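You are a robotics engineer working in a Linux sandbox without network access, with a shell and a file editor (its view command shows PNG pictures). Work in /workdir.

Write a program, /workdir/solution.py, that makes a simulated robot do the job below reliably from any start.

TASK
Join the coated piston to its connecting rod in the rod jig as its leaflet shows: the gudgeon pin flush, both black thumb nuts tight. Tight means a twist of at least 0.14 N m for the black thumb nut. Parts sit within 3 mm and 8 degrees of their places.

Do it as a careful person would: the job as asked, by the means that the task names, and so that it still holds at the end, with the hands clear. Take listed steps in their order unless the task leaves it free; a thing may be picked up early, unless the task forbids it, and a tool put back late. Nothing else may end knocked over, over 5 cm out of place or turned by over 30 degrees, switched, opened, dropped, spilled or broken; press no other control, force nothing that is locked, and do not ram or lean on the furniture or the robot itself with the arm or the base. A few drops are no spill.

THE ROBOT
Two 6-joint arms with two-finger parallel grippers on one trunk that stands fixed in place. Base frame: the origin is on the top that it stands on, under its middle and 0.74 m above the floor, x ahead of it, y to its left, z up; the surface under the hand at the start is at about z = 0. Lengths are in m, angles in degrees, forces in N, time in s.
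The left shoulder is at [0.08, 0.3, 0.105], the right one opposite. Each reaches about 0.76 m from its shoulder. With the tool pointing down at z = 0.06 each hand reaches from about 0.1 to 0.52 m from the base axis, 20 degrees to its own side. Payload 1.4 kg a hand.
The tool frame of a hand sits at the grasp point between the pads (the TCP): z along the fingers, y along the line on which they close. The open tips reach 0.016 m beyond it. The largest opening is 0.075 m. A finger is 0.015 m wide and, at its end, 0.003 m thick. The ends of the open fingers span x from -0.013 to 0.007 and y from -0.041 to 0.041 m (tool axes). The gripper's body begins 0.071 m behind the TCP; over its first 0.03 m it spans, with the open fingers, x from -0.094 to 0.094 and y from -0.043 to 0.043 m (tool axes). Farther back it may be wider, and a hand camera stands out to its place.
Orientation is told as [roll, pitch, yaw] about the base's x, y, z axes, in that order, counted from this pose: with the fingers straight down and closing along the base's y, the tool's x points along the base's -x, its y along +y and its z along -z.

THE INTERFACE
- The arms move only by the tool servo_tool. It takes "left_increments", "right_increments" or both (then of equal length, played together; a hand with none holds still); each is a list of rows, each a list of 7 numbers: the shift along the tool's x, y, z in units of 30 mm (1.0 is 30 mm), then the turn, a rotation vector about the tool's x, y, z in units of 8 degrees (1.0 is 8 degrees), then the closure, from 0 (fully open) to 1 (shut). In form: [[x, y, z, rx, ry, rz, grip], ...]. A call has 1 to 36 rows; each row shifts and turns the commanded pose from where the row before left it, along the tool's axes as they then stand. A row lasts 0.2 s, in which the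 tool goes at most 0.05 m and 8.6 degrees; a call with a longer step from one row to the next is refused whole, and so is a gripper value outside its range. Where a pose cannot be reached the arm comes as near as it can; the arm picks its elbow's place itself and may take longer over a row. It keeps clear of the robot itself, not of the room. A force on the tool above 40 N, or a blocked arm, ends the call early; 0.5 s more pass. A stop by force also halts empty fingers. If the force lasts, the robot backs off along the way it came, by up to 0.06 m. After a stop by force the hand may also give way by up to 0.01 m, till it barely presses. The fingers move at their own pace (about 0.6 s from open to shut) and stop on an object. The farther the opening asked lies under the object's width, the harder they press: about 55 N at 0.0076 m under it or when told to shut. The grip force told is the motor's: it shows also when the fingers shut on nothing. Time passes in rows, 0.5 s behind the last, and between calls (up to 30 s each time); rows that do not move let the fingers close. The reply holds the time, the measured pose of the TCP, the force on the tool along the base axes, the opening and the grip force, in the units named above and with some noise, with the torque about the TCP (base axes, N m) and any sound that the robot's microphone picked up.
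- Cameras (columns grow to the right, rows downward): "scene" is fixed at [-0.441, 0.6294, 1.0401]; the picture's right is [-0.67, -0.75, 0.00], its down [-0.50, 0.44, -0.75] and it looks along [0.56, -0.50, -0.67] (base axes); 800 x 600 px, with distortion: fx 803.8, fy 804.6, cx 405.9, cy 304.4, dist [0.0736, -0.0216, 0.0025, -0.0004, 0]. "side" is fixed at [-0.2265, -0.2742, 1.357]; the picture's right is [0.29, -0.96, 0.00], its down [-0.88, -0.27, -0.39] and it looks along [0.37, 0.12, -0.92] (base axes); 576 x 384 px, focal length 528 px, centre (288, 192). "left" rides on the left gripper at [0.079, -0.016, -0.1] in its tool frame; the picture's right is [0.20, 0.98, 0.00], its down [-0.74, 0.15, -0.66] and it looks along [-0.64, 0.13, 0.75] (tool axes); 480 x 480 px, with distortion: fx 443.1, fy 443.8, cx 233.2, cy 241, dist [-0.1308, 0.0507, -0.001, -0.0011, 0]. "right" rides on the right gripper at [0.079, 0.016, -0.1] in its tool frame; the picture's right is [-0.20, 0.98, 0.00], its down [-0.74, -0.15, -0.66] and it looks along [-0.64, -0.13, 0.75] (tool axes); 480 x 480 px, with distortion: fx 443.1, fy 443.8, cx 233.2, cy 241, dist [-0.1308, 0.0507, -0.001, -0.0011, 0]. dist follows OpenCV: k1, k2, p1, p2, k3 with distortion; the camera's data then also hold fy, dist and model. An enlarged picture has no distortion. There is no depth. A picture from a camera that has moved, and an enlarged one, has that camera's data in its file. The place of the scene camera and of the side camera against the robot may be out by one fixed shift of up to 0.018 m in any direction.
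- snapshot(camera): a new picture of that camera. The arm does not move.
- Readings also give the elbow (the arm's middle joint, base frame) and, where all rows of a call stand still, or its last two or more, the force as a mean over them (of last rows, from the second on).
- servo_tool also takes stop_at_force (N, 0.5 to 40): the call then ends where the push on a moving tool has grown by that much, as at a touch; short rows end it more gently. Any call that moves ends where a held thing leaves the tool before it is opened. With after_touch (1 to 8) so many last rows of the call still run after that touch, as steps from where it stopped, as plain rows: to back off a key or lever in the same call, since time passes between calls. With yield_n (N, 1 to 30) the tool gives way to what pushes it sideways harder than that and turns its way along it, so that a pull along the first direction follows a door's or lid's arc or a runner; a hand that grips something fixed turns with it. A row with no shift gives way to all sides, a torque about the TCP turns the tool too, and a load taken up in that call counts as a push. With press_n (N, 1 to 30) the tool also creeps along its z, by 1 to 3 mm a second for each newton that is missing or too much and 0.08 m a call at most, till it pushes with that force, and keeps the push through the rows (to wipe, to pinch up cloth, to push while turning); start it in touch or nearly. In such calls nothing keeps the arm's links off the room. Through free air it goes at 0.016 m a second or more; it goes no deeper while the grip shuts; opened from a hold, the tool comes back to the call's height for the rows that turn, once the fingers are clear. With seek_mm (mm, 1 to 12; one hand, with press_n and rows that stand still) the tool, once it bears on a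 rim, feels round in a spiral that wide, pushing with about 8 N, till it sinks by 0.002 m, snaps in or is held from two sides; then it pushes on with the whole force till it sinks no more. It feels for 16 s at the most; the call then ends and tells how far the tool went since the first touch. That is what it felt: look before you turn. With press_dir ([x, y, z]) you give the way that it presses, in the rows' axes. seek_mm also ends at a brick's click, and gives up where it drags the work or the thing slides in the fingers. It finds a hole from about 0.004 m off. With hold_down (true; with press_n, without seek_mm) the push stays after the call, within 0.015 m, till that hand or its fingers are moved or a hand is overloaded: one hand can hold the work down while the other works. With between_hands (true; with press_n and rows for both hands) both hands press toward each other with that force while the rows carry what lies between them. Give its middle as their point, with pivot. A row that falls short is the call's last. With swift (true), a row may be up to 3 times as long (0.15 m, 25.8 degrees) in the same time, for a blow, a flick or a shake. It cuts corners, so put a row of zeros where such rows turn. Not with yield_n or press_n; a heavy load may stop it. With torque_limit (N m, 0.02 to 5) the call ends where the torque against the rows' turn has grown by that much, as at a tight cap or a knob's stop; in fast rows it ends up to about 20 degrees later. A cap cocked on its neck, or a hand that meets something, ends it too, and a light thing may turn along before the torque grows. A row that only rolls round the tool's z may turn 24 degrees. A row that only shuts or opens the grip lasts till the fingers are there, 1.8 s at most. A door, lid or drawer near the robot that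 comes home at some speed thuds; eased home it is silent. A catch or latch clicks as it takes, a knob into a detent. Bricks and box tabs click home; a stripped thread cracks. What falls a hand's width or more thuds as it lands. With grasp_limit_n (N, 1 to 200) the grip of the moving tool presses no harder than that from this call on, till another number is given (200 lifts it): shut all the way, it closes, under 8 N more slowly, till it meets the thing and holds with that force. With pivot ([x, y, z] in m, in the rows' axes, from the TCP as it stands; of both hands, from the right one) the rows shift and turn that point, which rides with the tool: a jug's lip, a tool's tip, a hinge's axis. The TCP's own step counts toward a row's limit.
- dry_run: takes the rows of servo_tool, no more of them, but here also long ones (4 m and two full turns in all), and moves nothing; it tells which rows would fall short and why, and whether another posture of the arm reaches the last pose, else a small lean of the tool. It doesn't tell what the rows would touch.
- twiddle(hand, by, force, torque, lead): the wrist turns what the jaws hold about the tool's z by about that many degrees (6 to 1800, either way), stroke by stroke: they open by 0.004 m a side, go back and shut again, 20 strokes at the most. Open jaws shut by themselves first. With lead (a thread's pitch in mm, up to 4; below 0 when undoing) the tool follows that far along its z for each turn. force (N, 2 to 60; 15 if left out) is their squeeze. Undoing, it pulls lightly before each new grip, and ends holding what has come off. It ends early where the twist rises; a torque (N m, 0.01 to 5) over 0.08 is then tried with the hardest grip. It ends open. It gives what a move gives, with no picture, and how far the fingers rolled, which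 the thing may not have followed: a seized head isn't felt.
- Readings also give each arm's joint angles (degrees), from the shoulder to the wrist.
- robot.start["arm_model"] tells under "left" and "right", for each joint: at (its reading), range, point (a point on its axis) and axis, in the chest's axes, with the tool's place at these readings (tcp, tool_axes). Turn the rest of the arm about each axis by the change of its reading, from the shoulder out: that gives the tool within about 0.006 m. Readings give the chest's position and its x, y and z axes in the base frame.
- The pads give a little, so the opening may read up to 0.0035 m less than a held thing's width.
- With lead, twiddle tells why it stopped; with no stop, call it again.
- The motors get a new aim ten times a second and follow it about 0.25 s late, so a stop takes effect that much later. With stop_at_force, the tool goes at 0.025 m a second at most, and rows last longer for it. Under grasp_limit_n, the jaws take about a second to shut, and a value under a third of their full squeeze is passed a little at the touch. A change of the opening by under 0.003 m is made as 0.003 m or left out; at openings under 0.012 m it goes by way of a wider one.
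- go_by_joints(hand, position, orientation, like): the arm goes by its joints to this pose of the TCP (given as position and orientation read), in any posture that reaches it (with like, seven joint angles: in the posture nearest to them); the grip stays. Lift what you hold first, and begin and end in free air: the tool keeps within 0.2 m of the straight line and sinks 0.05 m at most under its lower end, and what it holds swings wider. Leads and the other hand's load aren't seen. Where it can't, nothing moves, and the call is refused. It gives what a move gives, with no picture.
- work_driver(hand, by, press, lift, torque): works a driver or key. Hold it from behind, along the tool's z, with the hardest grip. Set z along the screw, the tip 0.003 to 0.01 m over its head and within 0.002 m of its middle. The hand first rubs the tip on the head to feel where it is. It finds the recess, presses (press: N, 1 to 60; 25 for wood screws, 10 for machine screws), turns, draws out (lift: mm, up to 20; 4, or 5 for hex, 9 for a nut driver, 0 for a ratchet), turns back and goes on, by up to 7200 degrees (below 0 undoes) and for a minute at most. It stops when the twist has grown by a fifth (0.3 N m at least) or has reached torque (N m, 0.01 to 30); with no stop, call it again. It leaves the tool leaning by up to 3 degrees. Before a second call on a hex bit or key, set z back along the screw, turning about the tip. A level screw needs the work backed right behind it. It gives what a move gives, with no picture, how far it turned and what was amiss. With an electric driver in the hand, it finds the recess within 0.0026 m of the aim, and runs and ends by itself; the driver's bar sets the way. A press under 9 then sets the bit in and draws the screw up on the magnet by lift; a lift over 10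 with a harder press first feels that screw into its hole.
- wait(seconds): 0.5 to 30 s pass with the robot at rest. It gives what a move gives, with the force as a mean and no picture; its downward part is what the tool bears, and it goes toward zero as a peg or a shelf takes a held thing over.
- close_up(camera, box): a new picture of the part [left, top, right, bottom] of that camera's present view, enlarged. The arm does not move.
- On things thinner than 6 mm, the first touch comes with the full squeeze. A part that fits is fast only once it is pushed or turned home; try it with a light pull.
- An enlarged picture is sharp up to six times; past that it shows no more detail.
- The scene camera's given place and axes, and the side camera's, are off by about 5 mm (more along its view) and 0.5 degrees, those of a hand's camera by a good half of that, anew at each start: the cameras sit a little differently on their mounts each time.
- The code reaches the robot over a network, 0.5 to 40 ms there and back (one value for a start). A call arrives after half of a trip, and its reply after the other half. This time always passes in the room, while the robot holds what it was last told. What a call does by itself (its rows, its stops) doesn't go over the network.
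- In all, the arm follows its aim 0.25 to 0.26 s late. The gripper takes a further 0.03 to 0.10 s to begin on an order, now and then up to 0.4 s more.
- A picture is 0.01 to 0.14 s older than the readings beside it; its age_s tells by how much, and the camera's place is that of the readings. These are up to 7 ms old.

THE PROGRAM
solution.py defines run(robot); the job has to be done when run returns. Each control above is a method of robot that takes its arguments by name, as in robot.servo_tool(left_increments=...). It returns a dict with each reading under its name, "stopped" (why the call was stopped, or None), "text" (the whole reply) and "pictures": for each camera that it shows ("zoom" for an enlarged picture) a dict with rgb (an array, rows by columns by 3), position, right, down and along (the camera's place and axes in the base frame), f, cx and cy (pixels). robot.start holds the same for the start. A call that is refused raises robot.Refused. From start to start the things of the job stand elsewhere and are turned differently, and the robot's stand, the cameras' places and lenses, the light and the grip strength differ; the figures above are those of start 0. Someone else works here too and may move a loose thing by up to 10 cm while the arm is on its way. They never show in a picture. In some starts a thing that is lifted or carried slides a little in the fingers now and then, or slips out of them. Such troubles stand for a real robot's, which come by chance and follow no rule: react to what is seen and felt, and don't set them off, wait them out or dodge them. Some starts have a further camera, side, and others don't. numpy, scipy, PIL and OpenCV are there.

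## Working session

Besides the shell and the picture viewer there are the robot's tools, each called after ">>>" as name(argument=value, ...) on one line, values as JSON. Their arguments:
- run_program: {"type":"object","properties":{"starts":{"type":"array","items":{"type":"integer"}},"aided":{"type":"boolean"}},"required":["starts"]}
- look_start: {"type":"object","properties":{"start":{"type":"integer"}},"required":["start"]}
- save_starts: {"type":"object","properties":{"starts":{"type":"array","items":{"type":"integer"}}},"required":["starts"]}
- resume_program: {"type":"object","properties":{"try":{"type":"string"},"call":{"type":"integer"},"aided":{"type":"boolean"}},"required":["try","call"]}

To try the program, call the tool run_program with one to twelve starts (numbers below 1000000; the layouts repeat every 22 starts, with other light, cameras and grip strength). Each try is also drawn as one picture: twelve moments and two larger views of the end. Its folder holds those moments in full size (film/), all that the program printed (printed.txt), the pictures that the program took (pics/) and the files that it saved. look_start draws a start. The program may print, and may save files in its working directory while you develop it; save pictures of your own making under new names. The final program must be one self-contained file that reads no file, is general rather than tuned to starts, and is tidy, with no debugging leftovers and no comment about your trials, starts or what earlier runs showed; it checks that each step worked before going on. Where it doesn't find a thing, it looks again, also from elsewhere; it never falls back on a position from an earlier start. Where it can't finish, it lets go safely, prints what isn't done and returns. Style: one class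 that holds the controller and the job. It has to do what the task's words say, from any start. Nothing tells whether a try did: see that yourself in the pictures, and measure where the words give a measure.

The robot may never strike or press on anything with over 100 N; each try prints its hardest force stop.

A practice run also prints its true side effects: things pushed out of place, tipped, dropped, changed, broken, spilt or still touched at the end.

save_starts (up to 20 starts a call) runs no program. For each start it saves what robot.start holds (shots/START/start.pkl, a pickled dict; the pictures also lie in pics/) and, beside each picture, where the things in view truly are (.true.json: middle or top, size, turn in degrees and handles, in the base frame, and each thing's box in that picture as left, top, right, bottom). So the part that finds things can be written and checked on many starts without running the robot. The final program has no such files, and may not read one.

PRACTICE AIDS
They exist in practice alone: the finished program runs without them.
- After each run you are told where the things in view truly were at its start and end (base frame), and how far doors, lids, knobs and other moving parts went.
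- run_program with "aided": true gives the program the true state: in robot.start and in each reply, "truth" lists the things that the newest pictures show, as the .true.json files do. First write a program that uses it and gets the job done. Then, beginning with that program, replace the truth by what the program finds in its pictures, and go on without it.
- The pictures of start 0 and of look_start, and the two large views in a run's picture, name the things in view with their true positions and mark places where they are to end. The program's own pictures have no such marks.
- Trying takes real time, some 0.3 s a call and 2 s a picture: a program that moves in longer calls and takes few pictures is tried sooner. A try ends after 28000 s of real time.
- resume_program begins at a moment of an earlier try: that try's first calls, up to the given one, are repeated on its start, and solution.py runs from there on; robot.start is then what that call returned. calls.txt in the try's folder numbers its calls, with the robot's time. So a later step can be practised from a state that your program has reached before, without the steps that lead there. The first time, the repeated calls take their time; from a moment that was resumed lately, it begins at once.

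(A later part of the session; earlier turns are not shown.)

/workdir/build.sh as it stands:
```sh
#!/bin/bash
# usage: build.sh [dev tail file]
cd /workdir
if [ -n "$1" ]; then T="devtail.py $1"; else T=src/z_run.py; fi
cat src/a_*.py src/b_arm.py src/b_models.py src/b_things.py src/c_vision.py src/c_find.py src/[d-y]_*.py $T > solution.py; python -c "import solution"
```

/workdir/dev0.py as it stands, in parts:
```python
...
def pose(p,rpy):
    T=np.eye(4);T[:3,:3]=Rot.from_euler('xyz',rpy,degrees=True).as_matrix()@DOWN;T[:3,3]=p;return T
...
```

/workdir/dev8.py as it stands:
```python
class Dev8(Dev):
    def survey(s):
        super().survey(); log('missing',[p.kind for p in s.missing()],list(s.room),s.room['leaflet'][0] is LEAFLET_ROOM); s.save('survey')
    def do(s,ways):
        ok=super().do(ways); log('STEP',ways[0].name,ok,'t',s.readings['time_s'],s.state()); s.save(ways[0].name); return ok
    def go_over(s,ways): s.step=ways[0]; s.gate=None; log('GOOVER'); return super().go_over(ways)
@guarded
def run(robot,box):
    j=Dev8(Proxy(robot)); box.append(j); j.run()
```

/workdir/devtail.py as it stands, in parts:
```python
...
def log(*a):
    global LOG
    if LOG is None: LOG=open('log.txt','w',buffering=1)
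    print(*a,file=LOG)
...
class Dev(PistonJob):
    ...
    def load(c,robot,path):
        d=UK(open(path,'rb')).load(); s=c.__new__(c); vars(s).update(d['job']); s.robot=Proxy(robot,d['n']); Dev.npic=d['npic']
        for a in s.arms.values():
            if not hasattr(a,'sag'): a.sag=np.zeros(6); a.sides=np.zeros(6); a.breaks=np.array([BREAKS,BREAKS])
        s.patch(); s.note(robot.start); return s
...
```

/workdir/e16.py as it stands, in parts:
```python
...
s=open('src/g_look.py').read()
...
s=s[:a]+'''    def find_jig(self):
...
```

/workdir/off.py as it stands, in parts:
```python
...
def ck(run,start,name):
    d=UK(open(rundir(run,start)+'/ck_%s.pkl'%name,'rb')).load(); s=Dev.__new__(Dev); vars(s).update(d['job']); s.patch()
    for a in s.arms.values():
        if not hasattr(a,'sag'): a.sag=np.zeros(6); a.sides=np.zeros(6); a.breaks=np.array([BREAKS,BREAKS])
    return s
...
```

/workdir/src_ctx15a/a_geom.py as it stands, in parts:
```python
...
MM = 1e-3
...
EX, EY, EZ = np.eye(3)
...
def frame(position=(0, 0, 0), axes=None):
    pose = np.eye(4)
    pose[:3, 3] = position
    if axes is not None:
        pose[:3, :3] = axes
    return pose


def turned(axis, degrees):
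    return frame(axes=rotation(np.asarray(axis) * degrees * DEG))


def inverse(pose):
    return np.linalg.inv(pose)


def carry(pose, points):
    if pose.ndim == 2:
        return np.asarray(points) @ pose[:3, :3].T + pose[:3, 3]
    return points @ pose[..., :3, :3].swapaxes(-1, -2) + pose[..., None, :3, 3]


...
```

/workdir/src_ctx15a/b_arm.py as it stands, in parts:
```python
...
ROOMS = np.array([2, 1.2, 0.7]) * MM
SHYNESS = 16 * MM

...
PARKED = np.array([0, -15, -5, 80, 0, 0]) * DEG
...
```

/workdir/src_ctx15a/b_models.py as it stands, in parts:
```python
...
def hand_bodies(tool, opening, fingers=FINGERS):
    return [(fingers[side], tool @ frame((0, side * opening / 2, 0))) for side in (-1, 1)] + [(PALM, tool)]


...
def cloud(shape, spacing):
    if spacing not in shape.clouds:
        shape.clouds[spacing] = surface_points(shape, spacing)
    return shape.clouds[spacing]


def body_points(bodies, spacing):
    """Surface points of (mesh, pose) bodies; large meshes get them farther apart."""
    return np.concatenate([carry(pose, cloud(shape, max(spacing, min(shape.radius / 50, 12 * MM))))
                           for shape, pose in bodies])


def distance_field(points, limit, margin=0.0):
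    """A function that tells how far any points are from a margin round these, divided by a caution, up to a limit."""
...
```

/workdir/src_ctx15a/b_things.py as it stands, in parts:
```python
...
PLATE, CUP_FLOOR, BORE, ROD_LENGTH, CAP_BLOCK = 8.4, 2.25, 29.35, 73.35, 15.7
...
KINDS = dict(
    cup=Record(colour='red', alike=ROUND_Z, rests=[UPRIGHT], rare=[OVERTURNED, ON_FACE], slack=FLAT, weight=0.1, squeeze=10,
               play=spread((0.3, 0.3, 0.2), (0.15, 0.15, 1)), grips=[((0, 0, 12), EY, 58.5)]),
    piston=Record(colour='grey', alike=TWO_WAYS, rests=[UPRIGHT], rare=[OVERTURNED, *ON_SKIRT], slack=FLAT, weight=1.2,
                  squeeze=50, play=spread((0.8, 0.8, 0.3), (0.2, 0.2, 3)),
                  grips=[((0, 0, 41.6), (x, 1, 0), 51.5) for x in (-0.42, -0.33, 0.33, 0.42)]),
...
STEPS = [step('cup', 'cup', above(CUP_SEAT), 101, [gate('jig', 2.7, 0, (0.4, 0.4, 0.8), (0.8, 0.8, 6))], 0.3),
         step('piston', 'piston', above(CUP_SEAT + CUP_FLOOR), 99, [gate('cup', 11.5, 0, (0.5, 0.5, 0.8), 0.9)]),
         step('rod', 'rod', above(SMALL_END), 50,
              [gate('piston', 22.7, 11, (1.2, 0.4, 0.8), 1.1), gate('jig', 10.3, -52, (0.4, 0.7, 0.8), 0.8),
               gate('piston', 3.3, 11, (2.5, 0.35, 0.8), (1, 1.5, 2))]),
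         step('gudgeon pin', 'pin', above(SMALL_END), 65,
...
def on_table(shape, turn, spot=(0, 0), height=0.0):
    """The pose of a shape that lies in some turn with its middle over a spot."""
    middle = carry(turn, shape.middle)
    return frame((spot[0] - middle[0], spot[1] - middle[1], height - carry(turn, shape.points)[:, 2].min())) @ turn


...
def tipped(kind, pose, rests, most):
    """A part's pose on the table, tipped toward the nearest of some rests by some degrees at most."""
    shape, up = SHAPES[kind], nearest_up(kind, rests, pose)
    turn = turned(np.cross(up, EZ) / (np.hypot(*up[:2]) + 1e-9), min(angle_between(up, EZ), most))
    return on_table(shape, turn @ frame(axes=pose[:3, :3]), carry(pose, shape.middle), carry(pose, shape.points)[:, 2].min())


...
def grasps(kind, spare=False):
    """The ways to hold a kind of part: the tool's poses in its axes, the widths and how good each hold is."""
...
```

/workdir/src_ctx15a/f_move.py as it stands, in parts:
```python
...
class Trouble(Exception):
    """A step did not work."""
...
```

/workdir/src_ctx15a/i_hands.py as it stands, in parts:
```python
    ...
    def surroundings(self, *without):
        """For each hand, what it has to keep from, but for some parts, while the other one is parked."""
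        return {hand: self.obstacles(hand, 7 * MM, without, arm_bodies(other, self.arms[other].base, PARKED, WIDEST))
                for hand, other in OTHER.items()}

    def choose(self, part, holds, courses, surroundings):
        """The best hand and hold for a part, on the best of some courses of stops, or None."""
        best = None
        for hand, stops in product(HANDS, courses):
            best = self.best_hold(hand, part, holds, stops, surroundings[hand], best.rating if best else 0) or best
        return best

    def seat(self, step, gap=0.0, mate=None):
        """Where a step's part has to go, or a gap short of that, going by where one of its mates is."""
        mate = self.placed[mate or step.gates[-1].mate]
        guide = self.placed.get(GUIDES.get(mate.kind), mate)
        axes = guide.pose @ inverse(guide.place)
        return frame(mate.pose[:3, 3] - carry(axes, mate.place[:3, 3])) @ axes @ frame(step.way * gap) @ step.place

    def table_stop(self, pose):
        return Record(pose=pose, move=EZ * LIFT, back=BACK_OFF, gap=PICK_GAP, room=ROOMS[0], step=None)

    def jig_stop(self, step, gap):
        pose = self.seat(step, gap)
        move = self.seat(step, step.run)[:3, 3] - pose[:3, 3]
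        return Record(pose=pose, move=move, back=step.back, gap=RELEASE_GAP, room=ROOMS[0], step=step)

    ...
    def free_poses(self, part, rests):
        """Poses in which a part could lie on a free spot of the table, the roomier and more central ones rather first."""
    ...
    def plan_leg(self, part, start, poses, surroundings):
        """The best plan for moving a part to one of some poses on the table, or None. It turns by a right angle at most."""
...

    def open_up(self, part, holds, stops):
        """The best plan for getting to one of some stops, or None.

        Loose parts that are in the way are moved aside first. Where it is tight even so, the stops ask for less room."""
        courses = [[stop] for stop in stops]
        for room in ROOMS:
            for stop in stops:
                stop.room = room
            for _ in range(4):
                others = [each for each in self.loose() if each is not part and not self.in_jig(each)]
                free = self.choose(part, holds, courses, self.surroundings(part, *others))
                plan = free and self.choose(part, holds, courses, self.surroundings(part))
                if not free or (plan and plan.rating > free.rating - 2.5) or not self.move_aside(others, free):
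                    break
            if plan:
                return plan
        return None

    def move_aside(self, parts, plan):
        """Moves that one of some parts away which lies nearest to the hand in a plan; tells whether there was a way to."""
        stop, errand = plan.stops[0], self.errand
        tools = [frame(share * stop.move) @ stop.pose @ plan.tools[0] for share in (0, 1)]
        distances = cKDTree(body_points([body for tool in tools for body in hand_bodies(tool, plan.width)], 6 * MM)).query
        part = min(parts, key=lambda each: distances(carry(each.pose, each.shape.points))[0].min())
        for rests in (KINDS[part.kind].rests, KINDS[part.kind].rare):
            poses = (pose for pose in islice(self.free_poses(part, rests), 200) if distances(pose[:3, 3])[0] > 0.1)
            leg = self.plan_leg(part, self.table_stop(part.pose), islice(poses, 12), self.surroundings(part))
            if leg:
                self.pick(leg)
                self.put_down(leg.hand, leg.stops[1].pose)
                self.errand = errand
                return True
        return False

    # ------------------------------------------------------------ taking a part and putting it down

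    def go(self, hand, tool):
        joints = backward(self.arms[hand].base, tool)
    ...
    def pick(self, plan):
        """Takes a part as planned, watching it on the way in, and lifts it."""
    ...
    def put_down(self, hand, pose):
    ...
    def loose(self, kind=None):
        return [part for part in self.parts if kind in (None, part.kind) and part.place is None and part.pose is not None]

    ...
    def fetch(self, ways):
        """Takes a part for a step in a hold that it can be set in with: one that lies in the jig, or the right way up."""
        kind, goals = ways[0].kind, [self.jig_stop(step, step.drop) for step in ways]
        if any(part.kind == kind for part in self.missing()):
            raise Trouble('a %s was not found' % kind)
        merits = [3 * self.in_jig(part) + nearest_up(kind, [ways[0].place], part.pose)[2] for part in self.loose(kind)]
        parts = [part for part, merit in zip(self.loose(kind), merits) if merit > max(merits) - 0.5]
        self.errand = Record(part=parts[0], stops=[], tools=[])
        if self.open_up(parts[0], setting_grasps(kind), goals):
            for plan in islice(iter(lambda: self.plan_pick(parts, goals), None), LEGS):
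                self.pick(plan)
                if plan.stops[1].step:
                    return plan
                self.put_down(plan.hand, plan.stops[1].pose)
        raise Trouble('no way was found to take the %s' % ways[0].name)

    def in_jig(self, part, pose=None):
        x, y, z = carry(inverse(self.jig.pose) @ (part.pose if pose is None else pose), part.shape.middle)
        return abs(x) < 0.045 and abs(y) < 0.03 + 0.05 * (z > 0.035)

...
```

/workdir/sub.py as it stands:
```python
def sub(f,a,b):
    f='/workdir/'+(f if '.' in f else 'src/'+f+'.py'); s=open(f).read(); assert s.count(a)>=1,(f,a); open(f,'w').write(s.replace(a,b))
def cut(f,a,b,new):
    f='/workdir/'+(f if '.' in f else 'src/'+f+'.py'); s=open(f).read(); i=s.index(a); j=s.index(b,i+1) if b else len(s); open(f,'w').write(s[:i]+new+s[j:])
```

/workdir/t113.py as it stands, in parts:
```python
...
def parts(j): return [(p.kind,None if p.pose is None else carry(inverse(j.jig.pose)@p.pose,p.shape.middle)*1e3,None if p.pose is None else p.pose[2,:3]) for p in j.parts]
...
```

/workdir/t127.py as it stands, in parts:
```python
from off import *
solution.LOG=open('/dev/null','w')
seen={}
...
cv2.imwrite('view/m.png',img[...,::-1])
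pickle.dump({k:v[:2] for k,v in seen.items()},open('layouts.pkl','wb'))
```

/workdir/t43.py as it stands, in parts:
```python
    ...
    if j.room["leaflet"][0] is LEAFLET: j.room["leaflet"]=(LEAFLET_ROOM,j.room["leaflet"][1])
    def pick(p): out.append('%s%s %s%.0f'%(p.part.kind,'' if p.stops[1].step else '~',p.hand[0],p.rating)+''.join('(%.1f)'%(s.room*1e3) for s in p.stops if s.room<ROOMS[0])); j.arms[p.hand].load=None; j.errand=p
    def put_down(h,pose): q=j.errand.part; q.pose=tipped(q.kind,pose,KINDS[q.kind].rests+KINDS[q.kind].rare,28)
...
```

View /workdir/view/m.png

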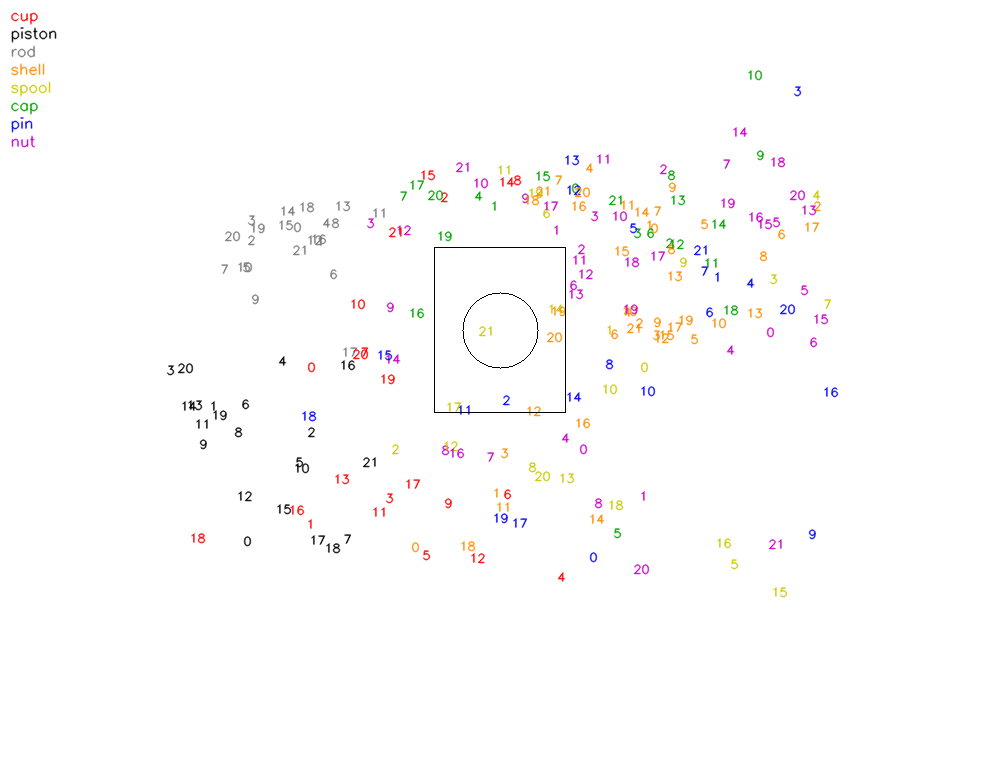

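```bash
cd /workdir && python - <<'EOF'
from sub import *
cut('i_hands','    def open_up(self, part, holds, stops):','    # ------------------------------------------------------------ taking a part',
'''    def open_up(self, part, holds, stops):
        """The best plan for getting to one of some stops, or None.

        Loose parts that are in the way are moved aside first. Where it is tight even so, the stops ask for less room."""
        courses = [[stop] for stop in stops]
        for room in ROOMS:
            for stop in stops:
                stop.room = room
            for _ in range(4):
                others = [each for each in self.loose() if each is not part and not self.in_jig(each)]
                free = self.choose(part, holds, courses, self.surroundings(part, *others))
                plan = free and self.choose(part, holds, courses, self.surroundings(part))
                if not free or (plan and plan.rating > free.rating - 2.5):
                    break
                stop = free.stops[0]
                tools = [frame(share * stop.move) @ stop.pose @ free.tools[0] for share in (0, 1)]
                if not self.move_aside(others, [body for tool in tools for body in hand_bodies(tool, free.width)]):
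                    break
            if plan:
                return plan
        return None

    def move_aside(self, parts, bodies):
        """Moves that one of some parts away which lies nearest to some bodies; tells whether there was a way to."""
        errand, distances = self.errand, cKDTree(body_points(bodies, 6 * MM)).query
        part = min(parts, key=lambda each: distances(carry(each.pose, each.shape.points))[0].min())
        for rests in (KINDS[part.kind].rests, KINDS[part.kind].rare):
            poses = (pose for pose in islice(self.free_poses(part, rests), 200) if distances(pose[:3, 3])[0] > 0.1)
            leg = self.plan_leg(part, self.table_stop(part.pose), islice(poses, 12), self.surroundings(part))
            if leg:
                self.pick(leg)
                self.put_down(leg.hand, leg.stops[1].pose)
                self.errand = errand
                return True
        return False

''')
EOF
grep -n "^KINDS" -A32 src/b_things.py | cut -c1-170; grep -n "^JIG" -B1 -A10 src/b_things.py; grep -n "SPARE_GRIPS *=" -A6 src/b_things.py; grep -n "^STEPS" -B22 -A30 src/b_things.py
```

```text
81:KINDS = dict(
82-    cup=Record(colour='red', alike=ROUND_Z, rests=[UPRIGHT], rare=[OVERTURNED, ON_FACE], slack=FLAT, weight=0.1, squeeze=10,
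83-               play=spread((0.3, 0.3, 0.2), (0.15, 0.15, 1)), grips=[((0, 0, 12), EY, 58.5)]),
84-    piston=Record(colour='grey', alike=TWO_WAYS, rests=[UPRIGHT], rare=[OVERTURNED, *ON_SKIRT], slack=FLAT, weight=1.2,
85-                  squeeze=50, play=spread((0.8, 0.8, 0.3), (0.2, 0.2, 3)),
86-                  grips=[((0, 0, 41.6), (x, 1, 0), 51.5) for x in (-0.42, -0.33, 0.33, 0.42)]),
87-    rod=Record(colour='grey', alike=TWO_WAYS, rests=[ON_FACE], rare=[ON_EDGE], slack=FLAT, weight=2.1, squeeze=50,
88-               play=spread((0.7, 0.9, 0.4), (1, 0.6, 1.5)),
89-               grips=[((0, 0, z), EX, 23) for z in (30, 36, 41.5)] + [((0, 0, 91), EX, 61.5)]),
90-    pin=Record(colour='white', alike=ROUND_Y, rests=[UPRIGHT], rare=[ON_FACE], slack=LEANING, weight=0.5, squeeze=40,
91-               play=spread((0.8, 1.5, 0.4), (0.6, 1, 2)), grips=[((0, 18, 0), EX, 16)]),
92-    shell=Record(colour='copper', alike=TWO_WAYS, rests=[UPRIGHT, OVERTURNED], rare=[ON_FACE], slack=LEANING, weight=0.1,
93-                 squeeze=14, play=spread((0.6, 1.2, 0.5), (1.5, 3, 2)),
94-                 grips=[((x, 0, z), EY, 21) for x, z in ((0, -18), (9, -15), (15.5, -7))]),
95-    spool=Record(colour='white', alike=ROUND_Y, rests=[UPRIGHT], rare=[ON_FACE], slack=LEANING, weight=0.3, squeeze=14,
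96-                 play=spread((0.6, 1.3, 0.5), (1.5, 1, 2)), grips=[((0, 0, 0), EY, 30.5)]),
97-    cap=Record(colour='grey', alike=TWO_WAYS, rests=[UPRIGHT], rare=[OVERTURNED, ON_FACE], slack=FLAT, weight=1.1,
98-               squeeze=35, play=spread((0.7, 1.2, 0.5), (1.5, 0.8, 1.5)),
99-               grips=[((x, 0, z), EY, 16) for x, z in ((0, 21), (28, 11))]),
100-    nut=Record(colour='black', alike=ROUND_Z, rests=[UPRIGHT], rare=[OVERTURNED, ON_FACE], slack=LEANING, weight=0.1,
101-               squeeze=20, play=spread((0.8, 1.2, 0.7), (1.5, 1.5, 1)), grips=[((0, 0, 14), EY, 20)]))
102-# Poorer grips, for moving a part on the table when it is hemmed in or has fallen over.
103-SPARE_GRIPS = dict(cup=[((0, 0, 4), EY, 58.5)], rod=[((24, 0, 67), EY, 15.5)], pin=[((0, 0, 0), EY, 49)],
104-                   piston=[((0, 0, z), rest[0, :3], 51.5) for z in (5, 30, 41.6) for rest in ON_SKIRT],
105-                   shell=[((0, 9.4, -0.5), EX, 39)], spool=[((0, 13, 0), EX, 32)],
106-                   cap=[((0, 7.9, 18.0), EZ, 6.3)])
107-# How many degrees from a rest, and if need be how many mm above the table, a part may be let go.
108-LEANS = dict(cup=14, piston=20, rod=14, pin=20, shell=20, spool=20, cap=26, nut=13)
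109-FALLS = dict(shell=(0, 8), cap=(0, 6))
110-PARTS = ('cup', 'piston', 'rod', 'shell', 'shell', 'spool', 'cap', 'pin', 'nut', 'nut')
111-
112-
113-def gate(mate, contact, lead, millimetres, degrees):
55-
56:JIG = jig_mesh()
57-POSTS = mesh(block(33, 50, -14, 14, 0, 104), block(-50, -33, -14, 14, 0, 104))
58-SHAPES = dict(
59-    cup=mesh(lathe([(0, 0), (29, 0), (29, 13.75), (26.55, 13.75), (26.55, CUP_FLOOR), (0, CUP_FLOOR)], sides=48)),
60-    piston=piston_mesh(),
61-    rod=rod_mesh(),
62-    pin=mesh(lathe([(4.6, -PIN_END), (6.85, -PIN_END), (8, -22.8), (8, 22.8), (6.85, PIN_END), (4.6, PIN_END)], axis='y'),
63-             gloss=2.5),
64-    shell=mesh(lathe(flanged(13.8, 16.45, 19.5, 8.4, 10.4), axis='y', arc=(180, 360))),
65-    spool=mesh(lathe(flanged(0, 13.6, 16.05, 11.1, 15.25), axis='y')),
66-    cap=cap_mesh(),
103:SPARE_GRIPS = dict(cup=[((0, 0, 4), EY, 58.5)], rod=[((24, 0, 67), EY, 15.5)], pin=[((0, 0, 0), EY, 49)],
104-                   piston=[((0, 0, z), rest[0, :3], 51.5) for z in (5, 30, 41.6) for rest in ON_SKIRT],
105-                   shell=[((0, 9.4, -0.5), EX, 39)], spool=[((0, 13, 0), EX, 32)],
106-                   cap=[((0, 7.9, 18.0), EZ, 6.3)])
107-# How many degrees from a rest, and if need be how many mm above the table, a part may be let go.
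108-LEANS = dict(cup=14, piston=20, rod=14, pin=20, shell=20, spool=20, cap=26, nut=13)
109-FALLS = dict(shell=(0, 8), cap=(0, 6))
111-
112-
113-def gate(mate, contact, lead, millimetres, degrees):
114-    return Record(mate=mate, contact=contact * MM, lead=lead * MM, fit=spread(millimetres, degrees))
115-
116-
117-def step(name, kind, place, run, gates, drop=1, ways=(EZ,), back=BACK_OFF):
118-    return [Record(name=name, kind=kind, place=place, way=way, run=run * MM, drop=drop * MM, back=back,
119-                   gates=[Record(point=-each.lead * way @ place[:3, :3], **vars(each)) for each in gates]) for way in ways]
120-
121-
122-def above(height, aside=0):
123-    return frame((aside * MM, 0, height * MM))
124-
125-
126-# The leaflet's steps, each with its ways. A part's place is given in the jig's axes. It comes in along a way (the run,
127-# mm) and is let go the drop (mm) short of its place. At a gate, so many mm short of its place, it meets a close fit with
128-# a mate: there a point that leads it by so many mm has to be lined up within so many mm and degrees, in the jig's axes.
129-CUP_SEAT = PLATE + 0.4
130-SMALL_END = CUP_SEAT + CUP_FLOOR + BORE
131-BIG_END = SMALL_END + ROD_LENGTH
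132-STUD_GATE = gate('rod', STUD_LENGTH - CAP_BLOCK, 0, (0.4, 0.4, 0.8), (2, 2, 6))
133:STEPS = [step('cup', 'cup', above(CUP_SEAT), 101, [gate('jig', 2.7, 0, (0.4, 0.4, 0.8), (0.8, 0.8, 6))], 0.3),
134-         step('piston', 'piston', above(CUP_SEAT + CUP_FLOOR), 99, [gate('cup', 11.5, 0, (0.5, 0.5, 0.8), 0.9)]),
135-         step('rod', 'rod', above(SMALL_END), 50,
136-              [gate('piston', 22.7, 11, (1.2, 0.4, 0.8), 1.1), gate('jig', 10.3, -52, (0.4, 0.7, 0.8), 0.8),
137-               gate('piston', 3.3, 11, (2.5, 0.35, 0.8), (1, 1.5, 2))]),
138-         step('gudgeon pin', 'pin', above(SMALL_END), 65,
139-              [gate('piston', 48.2, PIN_END, (0.6, 1, 0.6), (0.9, 6, 0.9))], 20, (EY, -EY)),
140-         step('lower shell', 'shell', above(BIG_END - 0.5), 56, [gate('rod', 10.8, 10, (1, 0.3, 0.8), (1, 1.5, 0.7))]),
141-         step('journal', 'spool', above(BIG_END - 1), 52, [gate('lower shell', 8.8, 0, (1, 0.35, 0.8), (0.9, 6, 0.9))]),
142-         step('upper shell', 'shell', above(BIG_END - 0.4) @ OVERTURNED, 38,
143-              [gate('journal', 8, 0, (1, 0.35, 0.8), (1, 1.5, 0.9))], 4),
144-         step('cap', 'cap', above(BIG_END), 42,
145-              [gate('rod', STUD_LENGTH, 0, (0.35, 0.35, 0.8), (0.8, 0.6, 0.5)),
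146-               gate('upper shell', 8.7, 0, (0.8, 0.35, 0.8), (1.2, 1, 1))], 4),
147-         step('near nut', 'nut', above(BIG_END + CAP_BLOCK, -STUD), 23, [STUD_GATE], 7, back=6 * MM),
148-         step('far nut', 'nut', above(BIG_END + CAP_BLOCK, STUD), 23, [STUD_GATE], 7, back=6 * MM)]
149-
150-# The mates that tell only where they are, and whose turn they share. The bearing's parts are centred on the rod before
151-# they are let go, so that their plays don't add up.
152-GUIDES = dict(cup='jig', shell='rod', spool='rod')
153-CENTRING = Record(mate='rod', contact=0, point=np.zeros(3), fit=spread((2, 0.25, 2), (2, 6, 2)))
154-PUSH_GATE = Record(mate='piston', point=np.zeros(3), fit=spread((1, 0.4, 1), (0.8, 2, 3)))
155-FLUSH, NEARLY_FLUSH, PUSH_OPENING = 0.7 * MM, 5.5 * MM, 13 * MM
156-CIRCLE = np.array([turned(EY, angle)[:3, 0] for angle in range(0, 360, 9)])
157-SHOVE, HARDEST_SHOVE = 2, 10
158-NUT_OPENING, OVER_NUT, THREAD_START = 30 * MM, 18 * MM, 5 * MM
159-NUT_SQUEEZE, STROKES, TIGHT = 35, 40, 0.25
160-ATTEMPTS, LEGS = 9, 5
161-HOVER, ENTERED = 1.5 * MM, 1.2 * MM
162-NUDGES = [np.array(signs) * size for size in (1.5, 3)
163-          for signs in ((0, 0, 0), (0, 0, 0), (1, 1, 1), (-1, -1, -1), (1, -1, -1), (-1, 1, 1))]
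```

```bash
cd /workdir && cat src/h_parts.py; grep -n "def survey" -A32 src/g_look.py
```

```text
    # ------------------------------------------------------------ finding the parts

    def prepare(self, view):
        """Adds to a view its colours, and marks the pixels that show known things."""
        view.screens = view.screens + [(POSTS, self.jig.pose)] + self.things(self.jig)
        view.colours = colour_maps(view, self.wood[view.camera])
        view.known = silhouette(view, view.screens + [self.room['furniture'], self.room['leaflet']], 3)
        plate = silhouette(view, [(JIG, self.jig.pose)], 2) & ~view.known
        if plate.any():
            lines, scale = np.zeros(plate.shape, np.uint8), pixels_per_metre(view, self.jig.pose[:3, 3])
            for spot in project(view, visible_edges(view, [(JIG, self.jig.pose)], [], 2)[0]):
                cv2.circle(lines, spot.round().astype(int), int(2 * MM * scale) + 1, 1, -1)
            differs = standing_out(view, scale) * (lines == 0)
            for colour in ('grey', 'black', 'white'):
                view.colours[colour][plate] *= differs[plate]
        for likeness in view.colours.values():
            likeness *= ~view.known

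    def floors(self, shape, pose):
        """The heights that a part can rest on where it is: the table's, and the plate's or the tray's if it is over them."""
        floors = [0.0]
        for (support, place), height in (((JIG, self.jig.pose), PLATE), (self.room.get('tray', (TRAY, None)), TRAY_HEIGHT)):
            if place is not None:
                over = np.abs(carry(inverse(place) @ pose, shape.points)[:, :2]) < support.points[:, :2].max(0) + 3 * MM
                floors += [height * MM] * int(over.all(1).any())
        return floors

    def found(self, part, pose, eye):
        """Takes a pose for a loose part, slid along the line from an eye onto what it rests on."""
        floors, lowest = self.floors(part.shape, pose), carry(pose, part.shape.points)[:, 2].min()
        part.pose = lowered(eye, part.shape, pose, min(floors, key=lambda floor: abs(floor - lowest)))
        self.unsettle(part, [4, 4, 0.7 if len(floors) == 1 else 3], [4, 4, 5], anew=True)

    def missing(self):
        return [part for part in self.parts if part.pose is None]

    def candidates(self, view, kind, quest):
        """Fits of a kind of part at those spots of the work area where a view shows its colour."""
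        shape, fits = SHAPES[kind], []
        likeness = view.colours[KINDS[kind].colour] * silhouette(view, [(WORK_AREA, self.jig.pose)])
        for spot in blob_spots(view, likeness, shape.radius, shape.radius / 2, 5):
            fits.append(part_fit(view, kind, lying_poses(kind, quest.rests, spot), quest.slack, 0.7 * shape.radius, 2))
        return sorted((each for each in fits if each.shown > 0.6 and each.score > 0.3 and each.merit > 0.22),
                      key=lambda each: -each.merit)

    def identify(self, hand, part, quest, pose):
        """Enlarges a supposed part; tells whether it is that one. What only may be it is noted as a hunch."""
        middle = carry(pose, part.shape.middle)
        view = self.picture(hand, middle, 2 * part.shape.radius + 0.03)
        self.prepare(view)
        best = part_fit(view, part.kind, [pose] + lying_poses(part.kind, quest.rests, middle), quest.slack, 0.012, 4)
        clear_cut = best.score > 0.57 and best.colour > best.around + 0.08
        coloured = best.score > 0.33 and best.colour > max(0.3, best.around + 0.15) and best.around < 0.3
        if best.shown < 0.5 or not (clear_cut or coloured):
            return False
        if best.score < quest.score or best.shown < quest.shown:
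            self.note_hunch(hand, part, lowered(view.pose[:3, 3], part.shape, best.pose), view.pose[:3, 3])
            return False
        for kind in {other.kind for other in self.missing() if other.shape.radius > part.shape.radius}:
            rival = part_fit(view, kind, lying_poses(kind, KINDS[kind].rests, middle), KINDS[kind].slack, 0.025, 3)
            if rival.score > LEAST_SCORE and rival.colour > 0.3 and rival.merit > 0.8 * best.merit:
                if np.linalg.norm(carry(rival.pose, SHAPES[kind].middle) - middle) < 0.6 * SHAPES[kind].radius:
                    return False
        self.found(part, best.pose, view.pose[:3, 3])
        return True

    def note_hunch(self, hand, part, pose, eye):
        hunch = Record(hand=hand, kind=part.kind, pose=pose, middle=carry(pose, part.shape.middle), eye=eye, fresh=True)
        if not any((each.hand, each.kind) == (hand, part.kind) and np.linalg.norm(each.middle - hunch.middle) < 0.02
                   for each in self.hunches):
            self.hunches.append(hunch)

    def clutter(self, hand, joints, hunch):
        """How much of a hunch a hand's camera would have mixed up with known things; its old side counts as all."""
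        eye = (forward(self.arms[hand].base, joints) @ self.arms[hand].mount)[:3, 3]
        view = imagined_view(eye, hunch.middle, 0.2)
        mixed = silhouette(view, [(POSTS, self.jig.pose), *self.things(self.jig)], 8)
        old = angle_between(eye - hunch.middle, hunch.eye - hunch.middle) < 20
        return mixed[silhouette(view, [(SHAPES[hunch.kind], hunch.pose)])].mean() + old

    def follow_up(self, hand):
        """Looks again at a hand's hunches, each from another side."""
        for hunch in self.hunches:
            parts = [part for part in self.missing() if part.kind == hunch.kind]
            if parts and hunch.hand == hand and hunch.fresh:
                hunch.fresh, options = False, self.viewpoints(hand, hunch.middle, (0.2, 0.28), (50, 90))[:60]
                if len(options) and self.travel(hand, min(options, key=lambda joints: self.clutter(hand, joints, hunch))):
                    self.take_bearings(hand)
                    self.identify(hand, parts[0], quest_for(hunch.kind, 'again'), hunch.pose)

    def examine(self, view, manner='usual'):
        """Finds those missing parts that a new view shows."""
        self.find_tray(view)
        self.prepare(view)
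        for part in self.missing():
            quest = quest_for(part.kind, manner)
            likeliest = self.candidates(view, part.kind, quest)[:2]
            if any(self.identify(view.camera, part, quest, each.pose) for each in likeliest):
                self.place_view(view)
                self.prepare(view)

    def scan(self, hand, cells, manner):
        """Looks for the missing parts at some spots of the table; gives the spots that were not seen."""
        if self.missing() and len(cells):
            for view in self.scanning_views(hand, cells):
                cells = cells[~self.cells_shown(view, cells, view.screens)]
                self.examine(view, manner)
                if manner == 'thorough':
                    self.follow_up(hand)
                if not self.missing():
                    break
        return cells

    def survey(self):
        """Finds the jig, learns both arms' errors from it and finds the parts."""
        self.find_jig()
        self.room['unseen'] = (WORK_AREA, self.jig.pose)
        cells = self.table_cells()
        for hand in HANDS:
            for view in self.calibrating_views(hand):
                cells = cells[~self.cells_shown(view, cells, view.screens)]
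                self.examine(view)
            near = cells[:, 1] > (0.05 if hand == 'left' else -1)
            cells = np.r_[cells[~near], self.scan(hand, cells[near], 'usual')]
            self.park(hand)
        self.recover()

    def recover(self, spot=None):
        """Looks for the missing parts, in any turn that they can lie in: round a spot first, then all over the table."""
        self.room['unseen'] = (WORK_AREA, self.jig.pose)
        everywhere = self.table_cells()
        near = [] if spot is None else everywhere[np.linalg.norm((everywhere - spot)[:, :2], axis=1) < 0.125]
        for cells in (near, everywhere):
            for hand in HANDS if len(near) and spot[1] > 0.05 else HANDS[::-1]:
                if self.missing() and len(cells):
                    cells = self.scan(hand, cells, 'thorough')
                    self.park(hand)
        del self.room['unseen'], self.hunches[:]
```

```bash
cd /workdir && python - <<'EOF'
from sub import *
sub('i_hands','''    def move_aside(self, parts, bodies):''','''    def clear_way(self, part, stops):
        """Moves aside those loose parts that lie where a part has to pass on its way into the jig."""
        bodies = [(part.shape, frame(share * stop.move) @ stop.pose) for stop in stops for share in np.linspace(0, 1, 9)]
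        distances = distance_field(body_points(bodies, 3 * MM), 2 * BERTH)
        for other in self.loose():
            if other is not part and distances(body_points([(other.shape, other.pose)], 3 * MM)).min() < BERTH:
                if not self.move_aside([other], bodies):
                    raise Trouble('the %s lies in the way' % other.kind)

    def move_aside(self, parts, bodies):''')
sub('i_hands','''        self.errand = Record(part=parts[0], stops=[], tools=[])
        if self.open_up''','''        self.errand = Record(part=parts[0], stops=[], tools=[])
        self.clear_way(parts[0], goals)
        if self.open_up''')
sub('b_arm','SHYNESS = 16 * MM','SHYNESS, BERTH = 16 * MM, 5 * MM')
EOF
sed -n 22,36p src/b_arm.py; sed -n 40,55p src/b_things.py; ./build.sh dev8.py
cat > t128.py <<'EOF'
# synthetic placements of round parts on the jig's plate: plans for the whole job up to that part
from off import *
import copy
solution.LOG=open('/dev/null','w')
LAY=pickle.load(open('layouts.pkl','rb'))
for seed in range(int(sys.argv[1]),int(sys.argv[2])):
    rng=np.random.default_rng(seed); run,st=LAY[rng.integers(22)]; j=ck(run,st,'survey'); j.errand=None; out=[]; t0=time.time()
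    for a in j.arms.values(): a.read=PARKED.copy()
    kind=['spool','pin','shell'][seed%3]; part=[p for p in j.parts if p.kind==kind][rng.integers(1+(kind=='shell'))]
    while 1:
        rest=KINDS[kind].rests[rng.integers(len(KINDS[kind].rests))]; xy=rng.uniform(-1,1,2)*[.07,.052]; yaw=rng.uniform(0,180)
        T=on_table(part.shape,turned(EZ,yaw)@rest,xy,PLATE*MM); P=carry(T,cloud(part.shape,2*MM))
        if ((np.abs(P[:,0])>.037)&(np.abs(P[:,0])<.05)&(np.abs(P[:,1])<.014)).any(): continue
        low=P[P[:,2]<(PLATE+3)*MM]; r=np.hypot(low[:,0],low[:,1]); on=((r>.0295)&(r<.034)).any()
        if on: T=frame(EZ*3*MM)@T
        if (np.hypot(np.abs(P[:,0])-.063,np.abs(P[:,1])-.048)<.006).any(): continue
        part.pose=j.jig.pose@T
        if min(cKDTree(carry(part.pose,cloud(part.shape,2*MM))).query(carry(o.pose,o.shape.points))[0].min() for o in j.parts if o is not part)>.004: break
    def pick(p): out.append('%s%s %s%.0f'%(p.part.kind,'' if p.stops[1].step else '~',p.hand[0],p.rating)+''.join('(%.1f)'%(s.room*1e3) for s in p.stops if s.room<ROOMS[0])); j.arms[p.hand].load=None; j.errand=p
    def put_down(h,pose): q=j.errand.part; q.pose=tipped(q.kind,pose,KINDS[q.kind].rests+KINDS[q.kind].rare,28)
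    j.pick=pick; j.put_down=put_down; home=part.pose.copy()
    for ways in STEPS:
        try: p=j.fetch(ways); q=p.part
        except Trouble as e: out.append('!!'+str(e)); break
        q.pose=j.seat(ways[0]); q.place=ways[0].place; j.placed[ways[0].name]=q
        if np.abs(part.pose-home).max()>1e-3: break
    print(seed,'L%d'%(st%22),kind,'up' if rest[2,2]>0 else 'down',(xy*1e3).round(),'%.0f'%yaw,'ring'*int(on),'|',', '.join(out[-4:]),'%.0fs'%(time.time()-t0),flush=True)
EOF
(timeout 570 python t128.py 0 60 > /tmp/a0.txt 2>&1 & timeout 570 python t128.py 100 160 > /tmp/a1.txt 2>&1; wait); cat /tmp/a0.txt /tmp/a1.txt
```

```text
PULSE_GROWTH = np.array([0, 1.1, 0.9, 0, 0, 0]) / DEG
JUMPS = np.array([0.25, 0.17, 0.17, 0.12, 0.06, 0.4]) * DEG
BACKLASH = np.array([0.15, 0, 0, 0, 0, 0]) * DEG
PRELOAD = np.array([0.2, 0, 0, 0, 0, 0]) * DEG
MOST_SAG = np.array([0.9, 1, 1.2, 1.5, 1, 1]) * DEG
STIFFNESS = np.array([80, 80, 80, 12, 12, 12])
JOINT_SETS = np.array(list(product((0, 1), repeat=6)))[1:]

BACK_OFF, LIFT, PICK_GAP, RELEASE_GAP = np.array([45, 40, 5, 3]) * MM
ROOMS = np.array([2, 1.2, 0.7]) * MM
SHYNESS, BERTH = 16 * MM, 5 * MM

# What sightings teach about an arm: its joints' offsets and their play, its base's shift and its camera's mount.
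OFFSETS, PLAY, SHIFT, MOUNT = slice(0, 6), slice(6, 12), slice(12, 15), slice(15, 21)
ARM_DOUBT = np.r_[np.array([2, 1, 1, 4, 1.5, 1.5]) * DEG, [0.25 * DEG] * 6, 0.02, 0.02, 0.001,
    return mesh(*solids)


def cap_mesh():
    solids = [tube(16.85, 22.3, -7.9, 7.9, axis='y', arc=(0, 180))]
    for a in (1, -1):
        solids += [block(a * 20.5, a * 36.9, -7.75, 7.75, 0.05, CAP_BLOCK),
                   tube(0, 3.05, 1, CAP_BLOCK + 0.05, at=(a * STUD, 0, 0), sides=16)]
    return mesh(*solids)


def flanged(inner, outer, rim, inside, outside):
    return [(inner, -outside), (rim, -outside), (rim, -inside), (outer, -inside),
            (outer, inside), (rim, inside), (rim, outside), (inner, outside)]


0 L18 spool up [-32. -48.] 3  | shell~ r20, shell r19, spool~ r16, spool r22 72s
Traceback (most recent call last):
  File "/workdir/t128.py", line 23, in <module>
    try: p=j.fetch(ways); q=p.part
           ~~~~~~~^^^^^^
  File "/workdir/solution.py", line 2437, in fetch
    self.clear_way(parts[0], goals)
    ~~~~~~~~~~~~~~^^^^^^^^^^^^^^^^^
  File "/workdir/solution.py", line 1941, in clear_way
    if not self.move_aside([other], bodies):
           ~~~~~~~~~~~~~~~^^^^^^^^^^^^^^^^^
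  File "/workdir/solution.py", line 2641, in move_aside
    log('ASIDE for',plan.part.kind); r=super().move_aside(parts,plan); log('aside',r); return r
                    ^^^^^^^^^
AttributeError: 'list' object has no attribute 'part'
Traceback (most recent call last):
  File "/workdir/t128.py", line 23, in <module>
    try: p=j.fetch(ways); q=p.part
           ~~~~~~~^^^^^^
  File "/workdir/solution.py", line 2437, in fetch
    self.clear_way(parts[0], goals)
    ~~~~~~~~~~~~~~^^^^^^^^^^^^^^^^^
  File "/workdir/solution.py", line 1941, in clear_way
    if not self.move_aside([other], bodies):
           ~~~~~~~~~~~~~~~^^^^^^^^^^^^^^^^^
  File "/workdir/solution.py", line 2641, in move_aside
    log('ASIDE for',plan.part.kind); r=super().move_aside(parts,plan); log('aside',r); return r
                    ^^^^^^^^^
AttributeError: 'list' object has no attribute 'part'
```

```bash
cd /workdir && python - <<'EOF'
from sub import *
sub('devtail.py',"log('ASIDE for',plan.part.kind); r=super().move_aside(parts,plan)","log('ASIDE of',[p.kind for p in parts]); r=super().move_aside(parts,plan)")
s=open('t128.py').read()
s=s[:s.index("    for ways in STEPS:")]+'''    g=[j.jig_stop(STEPS[0][0],.3*MM)]; res=''
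    try:
        j.clear_way([p for p in j.parts if p.kind=='cup'][0],g); res='cleared' if out else ''
    except Trouble as e: res='!!BLOCKED'
    if not res:
        others=[p for p in j.parts if p is not part]
        def pickable():
            for room in ROOMS:
                s=j.table_stop(part.pose); s.room=room; p=j.choose(part,grasps(kind,True),[[s]],j.surroundings(part,*[o for o in others if o.place is None]))
                if p: return '%.0f(%.1f)'%(p.rating,room*1e3)
            return '!!'
        res='first '+pickable()
        for ways in STEPS:
            if ways[0].kind==kind and (kind!='shell' or ways[0].name=='upper shell'): break
            q=[p for p in j.loose(ways[0].kind) if p is not part][0]; q.pose=j.seat(ways[0]); q.place=ways[0].place; j.placed[ways[0].name]=q
        res+=' later '+pickable()
    P=carry(inverse(j.jig.pose)@home,cloud(part.shape,2*MM))
    print(seed,'L%d'%(st%22),kind,'up' if rest[2,2]>0 else 'down',(xy*1e3).round(),'%.0f'%yaw,'ring'*int(on),'r%.0f'%(np.hypot(P[:,0],P[:,1]).min()*1e3),'|',res,', '.join(out[-4:]),'%.0fs'%(time.time()-t0),flush=True)
'''
open('t129.py','w').write(s)
EOF
./build.sh dev8.py; (timeout 400 python t129.py 0 60 > /tmp/a0.txt 2>&1 & timeout 400 python t129.py 100 160 > /tmp/a1.txt 2>&1; wait); cat /tmp/a0.txt /tmp/a1.txt | sort -k3,3 -s
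```

```text
1 L10 pin up [-13.   5.] 5 ring r4 | cleared pin~ r15 45s
4 L15 pin up [ 2. 50.] 15 ring r24 | cleared pin~ r19 7s
7 L20 pin up [56. 29.] 41  r53 | cleared shell~ r20 3s
10 L17 pin up [  2. -38.] 124 ring r24 | cleared pin~ r16 50s
13 L19 pin up [50. 32.] 47  r50 | cleared shell~ r20 5s
16 L11 pin up [-10. -42.] 63  r34 | first 11(2.0) later 11(2.0)  17s
100 L16 pin up [ 14. -22.] 8 ring r3 | cleared pin~ r17 15s
103 L12 pin up [-3. 25.] 79 ring r16 | cleared pin~ l13 54s
106 L12 pin up [ 19. -45.] 176 ring r25 | cleared pin~ r18 20s
109 L12 pin up [48. 26.] 60  r39 | first 6(2.0) later 4(2.0)  18s
2 L18 shell up [ 32. -32.] 10 ring r28 | cleared shell~ r18 3s
5 L14 shell up [-9. 49.] 162  r34 | cleared spool~ r20 57s
8 L15 shell up [-25.  30.] 157 ring r17 | cleared shell~ r18 4s
11 L2 shell down [ 14. -49.] 27  r40 | first 12(2.0) later 10(2.0)  2s
14 L3 shell down [28. 37.] 115 ring r31 | cleared shell~ r22 2s
17 L16 shell up [  8. -14.] 39  r5 | !!BLOCKED  25s
101 L6 shell down [ -4. -49.] 161  r37 | first 12(2.0) later 10(2.0)  4s
104 L15 shell up [-40. -39.] 68  r34 | cleared shell~ r19 3s
107 L2 shell down [ 0. 24.] 88  r8 | cleared shell~ r20 3s
110 L13 shell down [-8.  3.] 48  r0 | !!BLOCKED  91s
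0 L18 spool up [-32. -48.] 3  r36 | first 10(2.0) later 9(2.0)  6s
3 L17 spool up [-15.   2.] 78 ring r0 | cleared spool~ l13 78s
6 L9 spool up [68. 14.] 121  r51 | first 10(2.0) later 9(2.0)  15s
9 L9 spool up [30. 43.] 155  r37 | first 12(2.0) later 9(2.0)  3s
12 L13 spool up [-21. -28.] 121 ring r17 | cleared spool~ r21 8s
15 L20 spool up [-22.  -4.] 176 ring r7 | cleared shell~ r20, spool~ l17 15s
102 L9 spool up [12. 34.] 54 ring r18 | cleared spool~ l19 7s
105 L6 spool up [-14. -31.] 159 ring r18 | cleared spool~ l16 33s
108 L0 spool up [ 19. -40.] 63 ring r22 | cleared spool~ r20 53s
111 L10 spool up [ 37. -41.] 144  r38 | first 12(2.0) later 11(2.0)  17s
```

```bash
cd /workdir && python - <<'EOF'
from sub import *
cut('i_hands','    def clear_way(self, part, stops):','    def move_aside(',
'''    def clear_way(self, part, stops):
        """Moves aside those loose parts that lie in or near a part's way into the jig."""
        bodies = [(part.shape, frame(share * stop.move) @ stop.pose) for stop in stops for share in np.linspace(0, 1, 9)]
        distances = distance_field(body_points(bodies, 2 * MM), 2 * BERTH)
        for other in self.loose():
            room = np.inf if other is part else distances(body_points([(other.shape, other.pose)], 2 * MM)).min()
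            if room < BERTH and not self.move_aside([other], bodies) and room < ROOMS[0]:
                raise Trouble('the %s lies in the way' % other.kind)

''')
EOF
./build.sh dev8.py; (timeout 500 python t43.py 42:21 37:1026 > /tmp/a0.txt 2>&1 & timeout 500 python t43.py 42:20 37:1031 > /tmp/a1.txt 2>&1; wait); cat /tmp/a0.txt /tmp/a1.txt; cat ctx.sh
```

```text
42:21 spool~ r17, cup r17, piston r19, rod~ r18, rod l17, pin r18, push l9, push r9, shell r19, spool r22, shell r15, cap r19, nut r18, nut r18 95s
37:1026 spool~ r20, cup r17, piston l16, rod~ l17, rod l17, pin~ r14(1.2), pin r18, push l9, push r9, shell r19, spool r22, shell r14, cap r19, nut r18, nut r17 200s
42:20 shell~ r20, cup r17, piston l16, rod l15, pin r17, push l9, push r9, shell r19, spool r21, shell r14, cap r17, nut r18, nut~ r18, nut r18 76s
37:1031 shell~ r20, cup r17, piston r19, rod~ l18, rod l17, pin r18, push l9, push r9, shell r19, spool r21, shell r14, cap r19, nut r18, nut r18 69s
#!/bin/bash
# ctx.sh RUN START PATTERN NTH BEFORE AFTER
f=runs/$(printf %03d $1)_start$2/log.txt
n=$(grep -n -E "$3" $f | sed -n "${4}p" | cut -d: -f1)
sed -n "$((n-$5)),$((n+$6))p" $f | grep -v "^     " | sed -E "s/ (${DROP:-cup|xxx}) [0-9]+\/[0-9]+ [0-9.]+//g" | cut -c1-${W:-170}
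```

```bash
cd /workdir && sed -n 362,478p src/i_hands.py
```

```text
        self.check_grip(hand)
        found = self.watch(part, [hand, OTHER[hand]])
        arm.misses = 0 if found else arm.misses + (found is not None)
        if arm.misses > 2:
            raise Trouble('the %s was lost from sight' % part.kind)

    def steer(self, hand, step, gate, gap, nudge=np.zeros(3)):
        """The tool's goal for a gap, nudged aside where the fit is close, and where the gate's point is now."""
        aside = self.jig.pose[:3, :3] @ (nudge * gate.fit[:3] * (gate.fit[:3] < 0.75 * MM))
        return frame(aside) @ self.aim(hand, step, gap, gate.mate), carry(self.arms[hand].load.pose, gate.point)

    def inward(self, step):
        return -self.jig.pose[:3, :3] @ step.way

    def line_up(self, hand, step, gate, level, free, slack=1.0, nudge=np.zeros(3)):
        """Brings the held part to a level, its gap short of its place, and lines it up there as well as the arm can.

        Where a part sticks that is no longer in free air, it is eased off and pushed on harder, a little aside."""
        def off(gap, tolerance):
            return np.linalg.norm(self.error(hand, *self.steer(hand, step, gate, gap, nudge), tolerance))

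        part, force, wiggle, tries = self.arms[hand].load, SHOVE, 0, 0
        loose = np.maximum(gate.fit, spread(1.2, 1.2)) if free else 2 * gate.fit
        for _ in range(25):
            gap = self.gap(part, step, gate)
            tries += abs(gap - level) < HOVER
            if off(level, slack * gate.fit) < 1.4 or tries > (7 if free else 3) or force > HARDEST_SHOVE:
                return
            if (gap < gate.contact or not free) and off(gap, np.maximum(2 * loose, spread(5, 5))) > 1:
                raise Trouble('the %s has jammed' % step.name)
            if free and off(gap, loose) > 2.5 and gap > level + 3 * MM:
                self.settle(hand, *self.steer(hand, step, gate, gap), loose)
            elif free and gap > level + 6 * MM:
                self.shift(hand, self.aim(hand, step, max(gap - 0.03, level + 0.3 * (gap - level)), gate.mate), 3 * MM)
            else:
                goal = self.steer(hand, step, gate, max(level, gap - 4 * MM), nudge + wiggle)
                tolerance, wiggle = slack * gate.fit if gap < level + 4 * MM else loose, 0
                if not self.advance(hand, *goal, tolerance, free, self.inward(step), force * (not free)):
                    force, wiggle = force + SHOVE, NUDGES[force // SHOVE] * (not free)
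                    self.settle(hand, *self.steer(hand, step, gate, gap + HOVER, nudge + wiggle), gate.fit, False, 8)
            self.follow(hand, not free)
            self.check_hold(hand, step)

    def thread(self, hand, step, gate, free):
        """Lines the held part up at a gate and leads it through; where it lands on the rim, tries again a little aside."""
        part = self.arms[hand].load
        for nudge in NUDGES:
            self.line_up(hand, step, gate, gate.contact + HOVER, free, nudge=nudge)
            if self.gap(part, step, gate) > gate.contact + 3 * HOVER:
                break
            for force in [0] if free else [0, 2 * SHOVE]:
                goal = self.steer(hand, step, gate, gate.contact - 2 * ENTERED, nudge)
                self.advance(hand, *goal, 1.4 * gate.fit, False, self.inward(step), force)
                self.follow(hand, True)
                if self.gap(part, step, gate) < gate.contact - ENTERED:
                    return
            self.check_hold(hand, step)
        raise Trouble('the %s did not go in' % step.name)

    def approach(self, hand, step, gate, free):
        """Brings the held part near a gate, and sights it there from two sides."""
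        self.watch_gate(hand, step, gate)
        if self.gap(self.arms[hand].load, step, gate) > gate.contact + 4 * HOVER:
            self.line_up(hand, step, gate, gate.contact + 3 * HOVER, free, 2.5)
        self.watch_gate(hand, step, gate)
        self.check_hold(hand, step)

    def set_in(self, hand, step):
        """Leads the held part through its gates and lets it go."""
        part = self.arms[hand].load
        for gate in step.gates:
            self.approach(hand, step, gate, gate is step.gates[0])
            self.thread(hand, step, gate, gate is step.gates[0])
        self.line_up(hand, step, gate, step.drop, False, 2)
        if self.gap(part, step, gate) > step.drop + 2 * HOVER:
            raise Trouble('the %s did not go home' % step.name)
        if GUIDES.get(part.kind) == 'rod':
            self.line_up(hand, step, CENTRING, step.drop, False)
        self.release(hand, step.back)
        self.jostle_mates(0.8)
        if step.way[2]:
            part.pose = frame(EZ * (THREAD_START * (part.kind == 'nut') - self.gap(part, step, gate))) @ part.pose

    def sits(self, part, step, gap=0.0):
        """Tells whether a part is in its place, or a gap short of it, as far as is known."""
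        limits = np.where(step.gates[-1].fit > 5 * DEG, np.pi, spread(2, 4))
        return np.abs(self.scales(limits) @ gap_at(part.pose[:3, 3], part.pose, self.seat(step, gap))).max() < 1

    def confirm(self, part, step):
        """Checks that a part sits in its place; in doubt, from other sides too."""
        seen = self.watch(part) and self.sits(part, step)
        if not seen and not (self.inspect(part, step.gates[-1]) and self.sits(part, step)):
            raise Trouble('the %s does not sit right' % step.name)
        part.place, self.placed[step.name], spot = step.place, part, part.pose[:3, 3]
        self.jostle(part, 0)
        part.pose[:3, 3] = spot
        self.watch(part)

    # ------------------------------------------------------------ the pin

    def post_gauger(self, hand, tools, step):
        """Brings the other hand's camera to where it sees all of its own end of the pin's bore, aslant."""
        worker, seat = self.stand_ins(hand, tools), self.seat(step)
        outward = seat[:3, 1] * (1 if hand == 'right' else -1)
        end = seat[:3, 3] + 26 * MM * outward
        screens = worker[0] + [(each.shape, each.pose) for each in self.placed.values()]

        def cost(eye):
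            view = imagined_view(eye, end, 0.1)
            rim = carry(inverse(view.pose), end + 12 * MM * CIRCLE @ seat[:3, :3].T)
            covered = hidden(view, rim, front_triangles(view, screens)).mean()
            return abs(angle_between(eye - end, outward) - 52) + 100 * (covered + np.linalg.norm(eye - end))

        return self.post(OTHER[hand], end, sum(worker, []), cost)

    def gauge(self, hand, part, step):
        """Finds where a nearly flush pin is in its bore, from its dark hole; tells whether a hand's camera showed that."""
```

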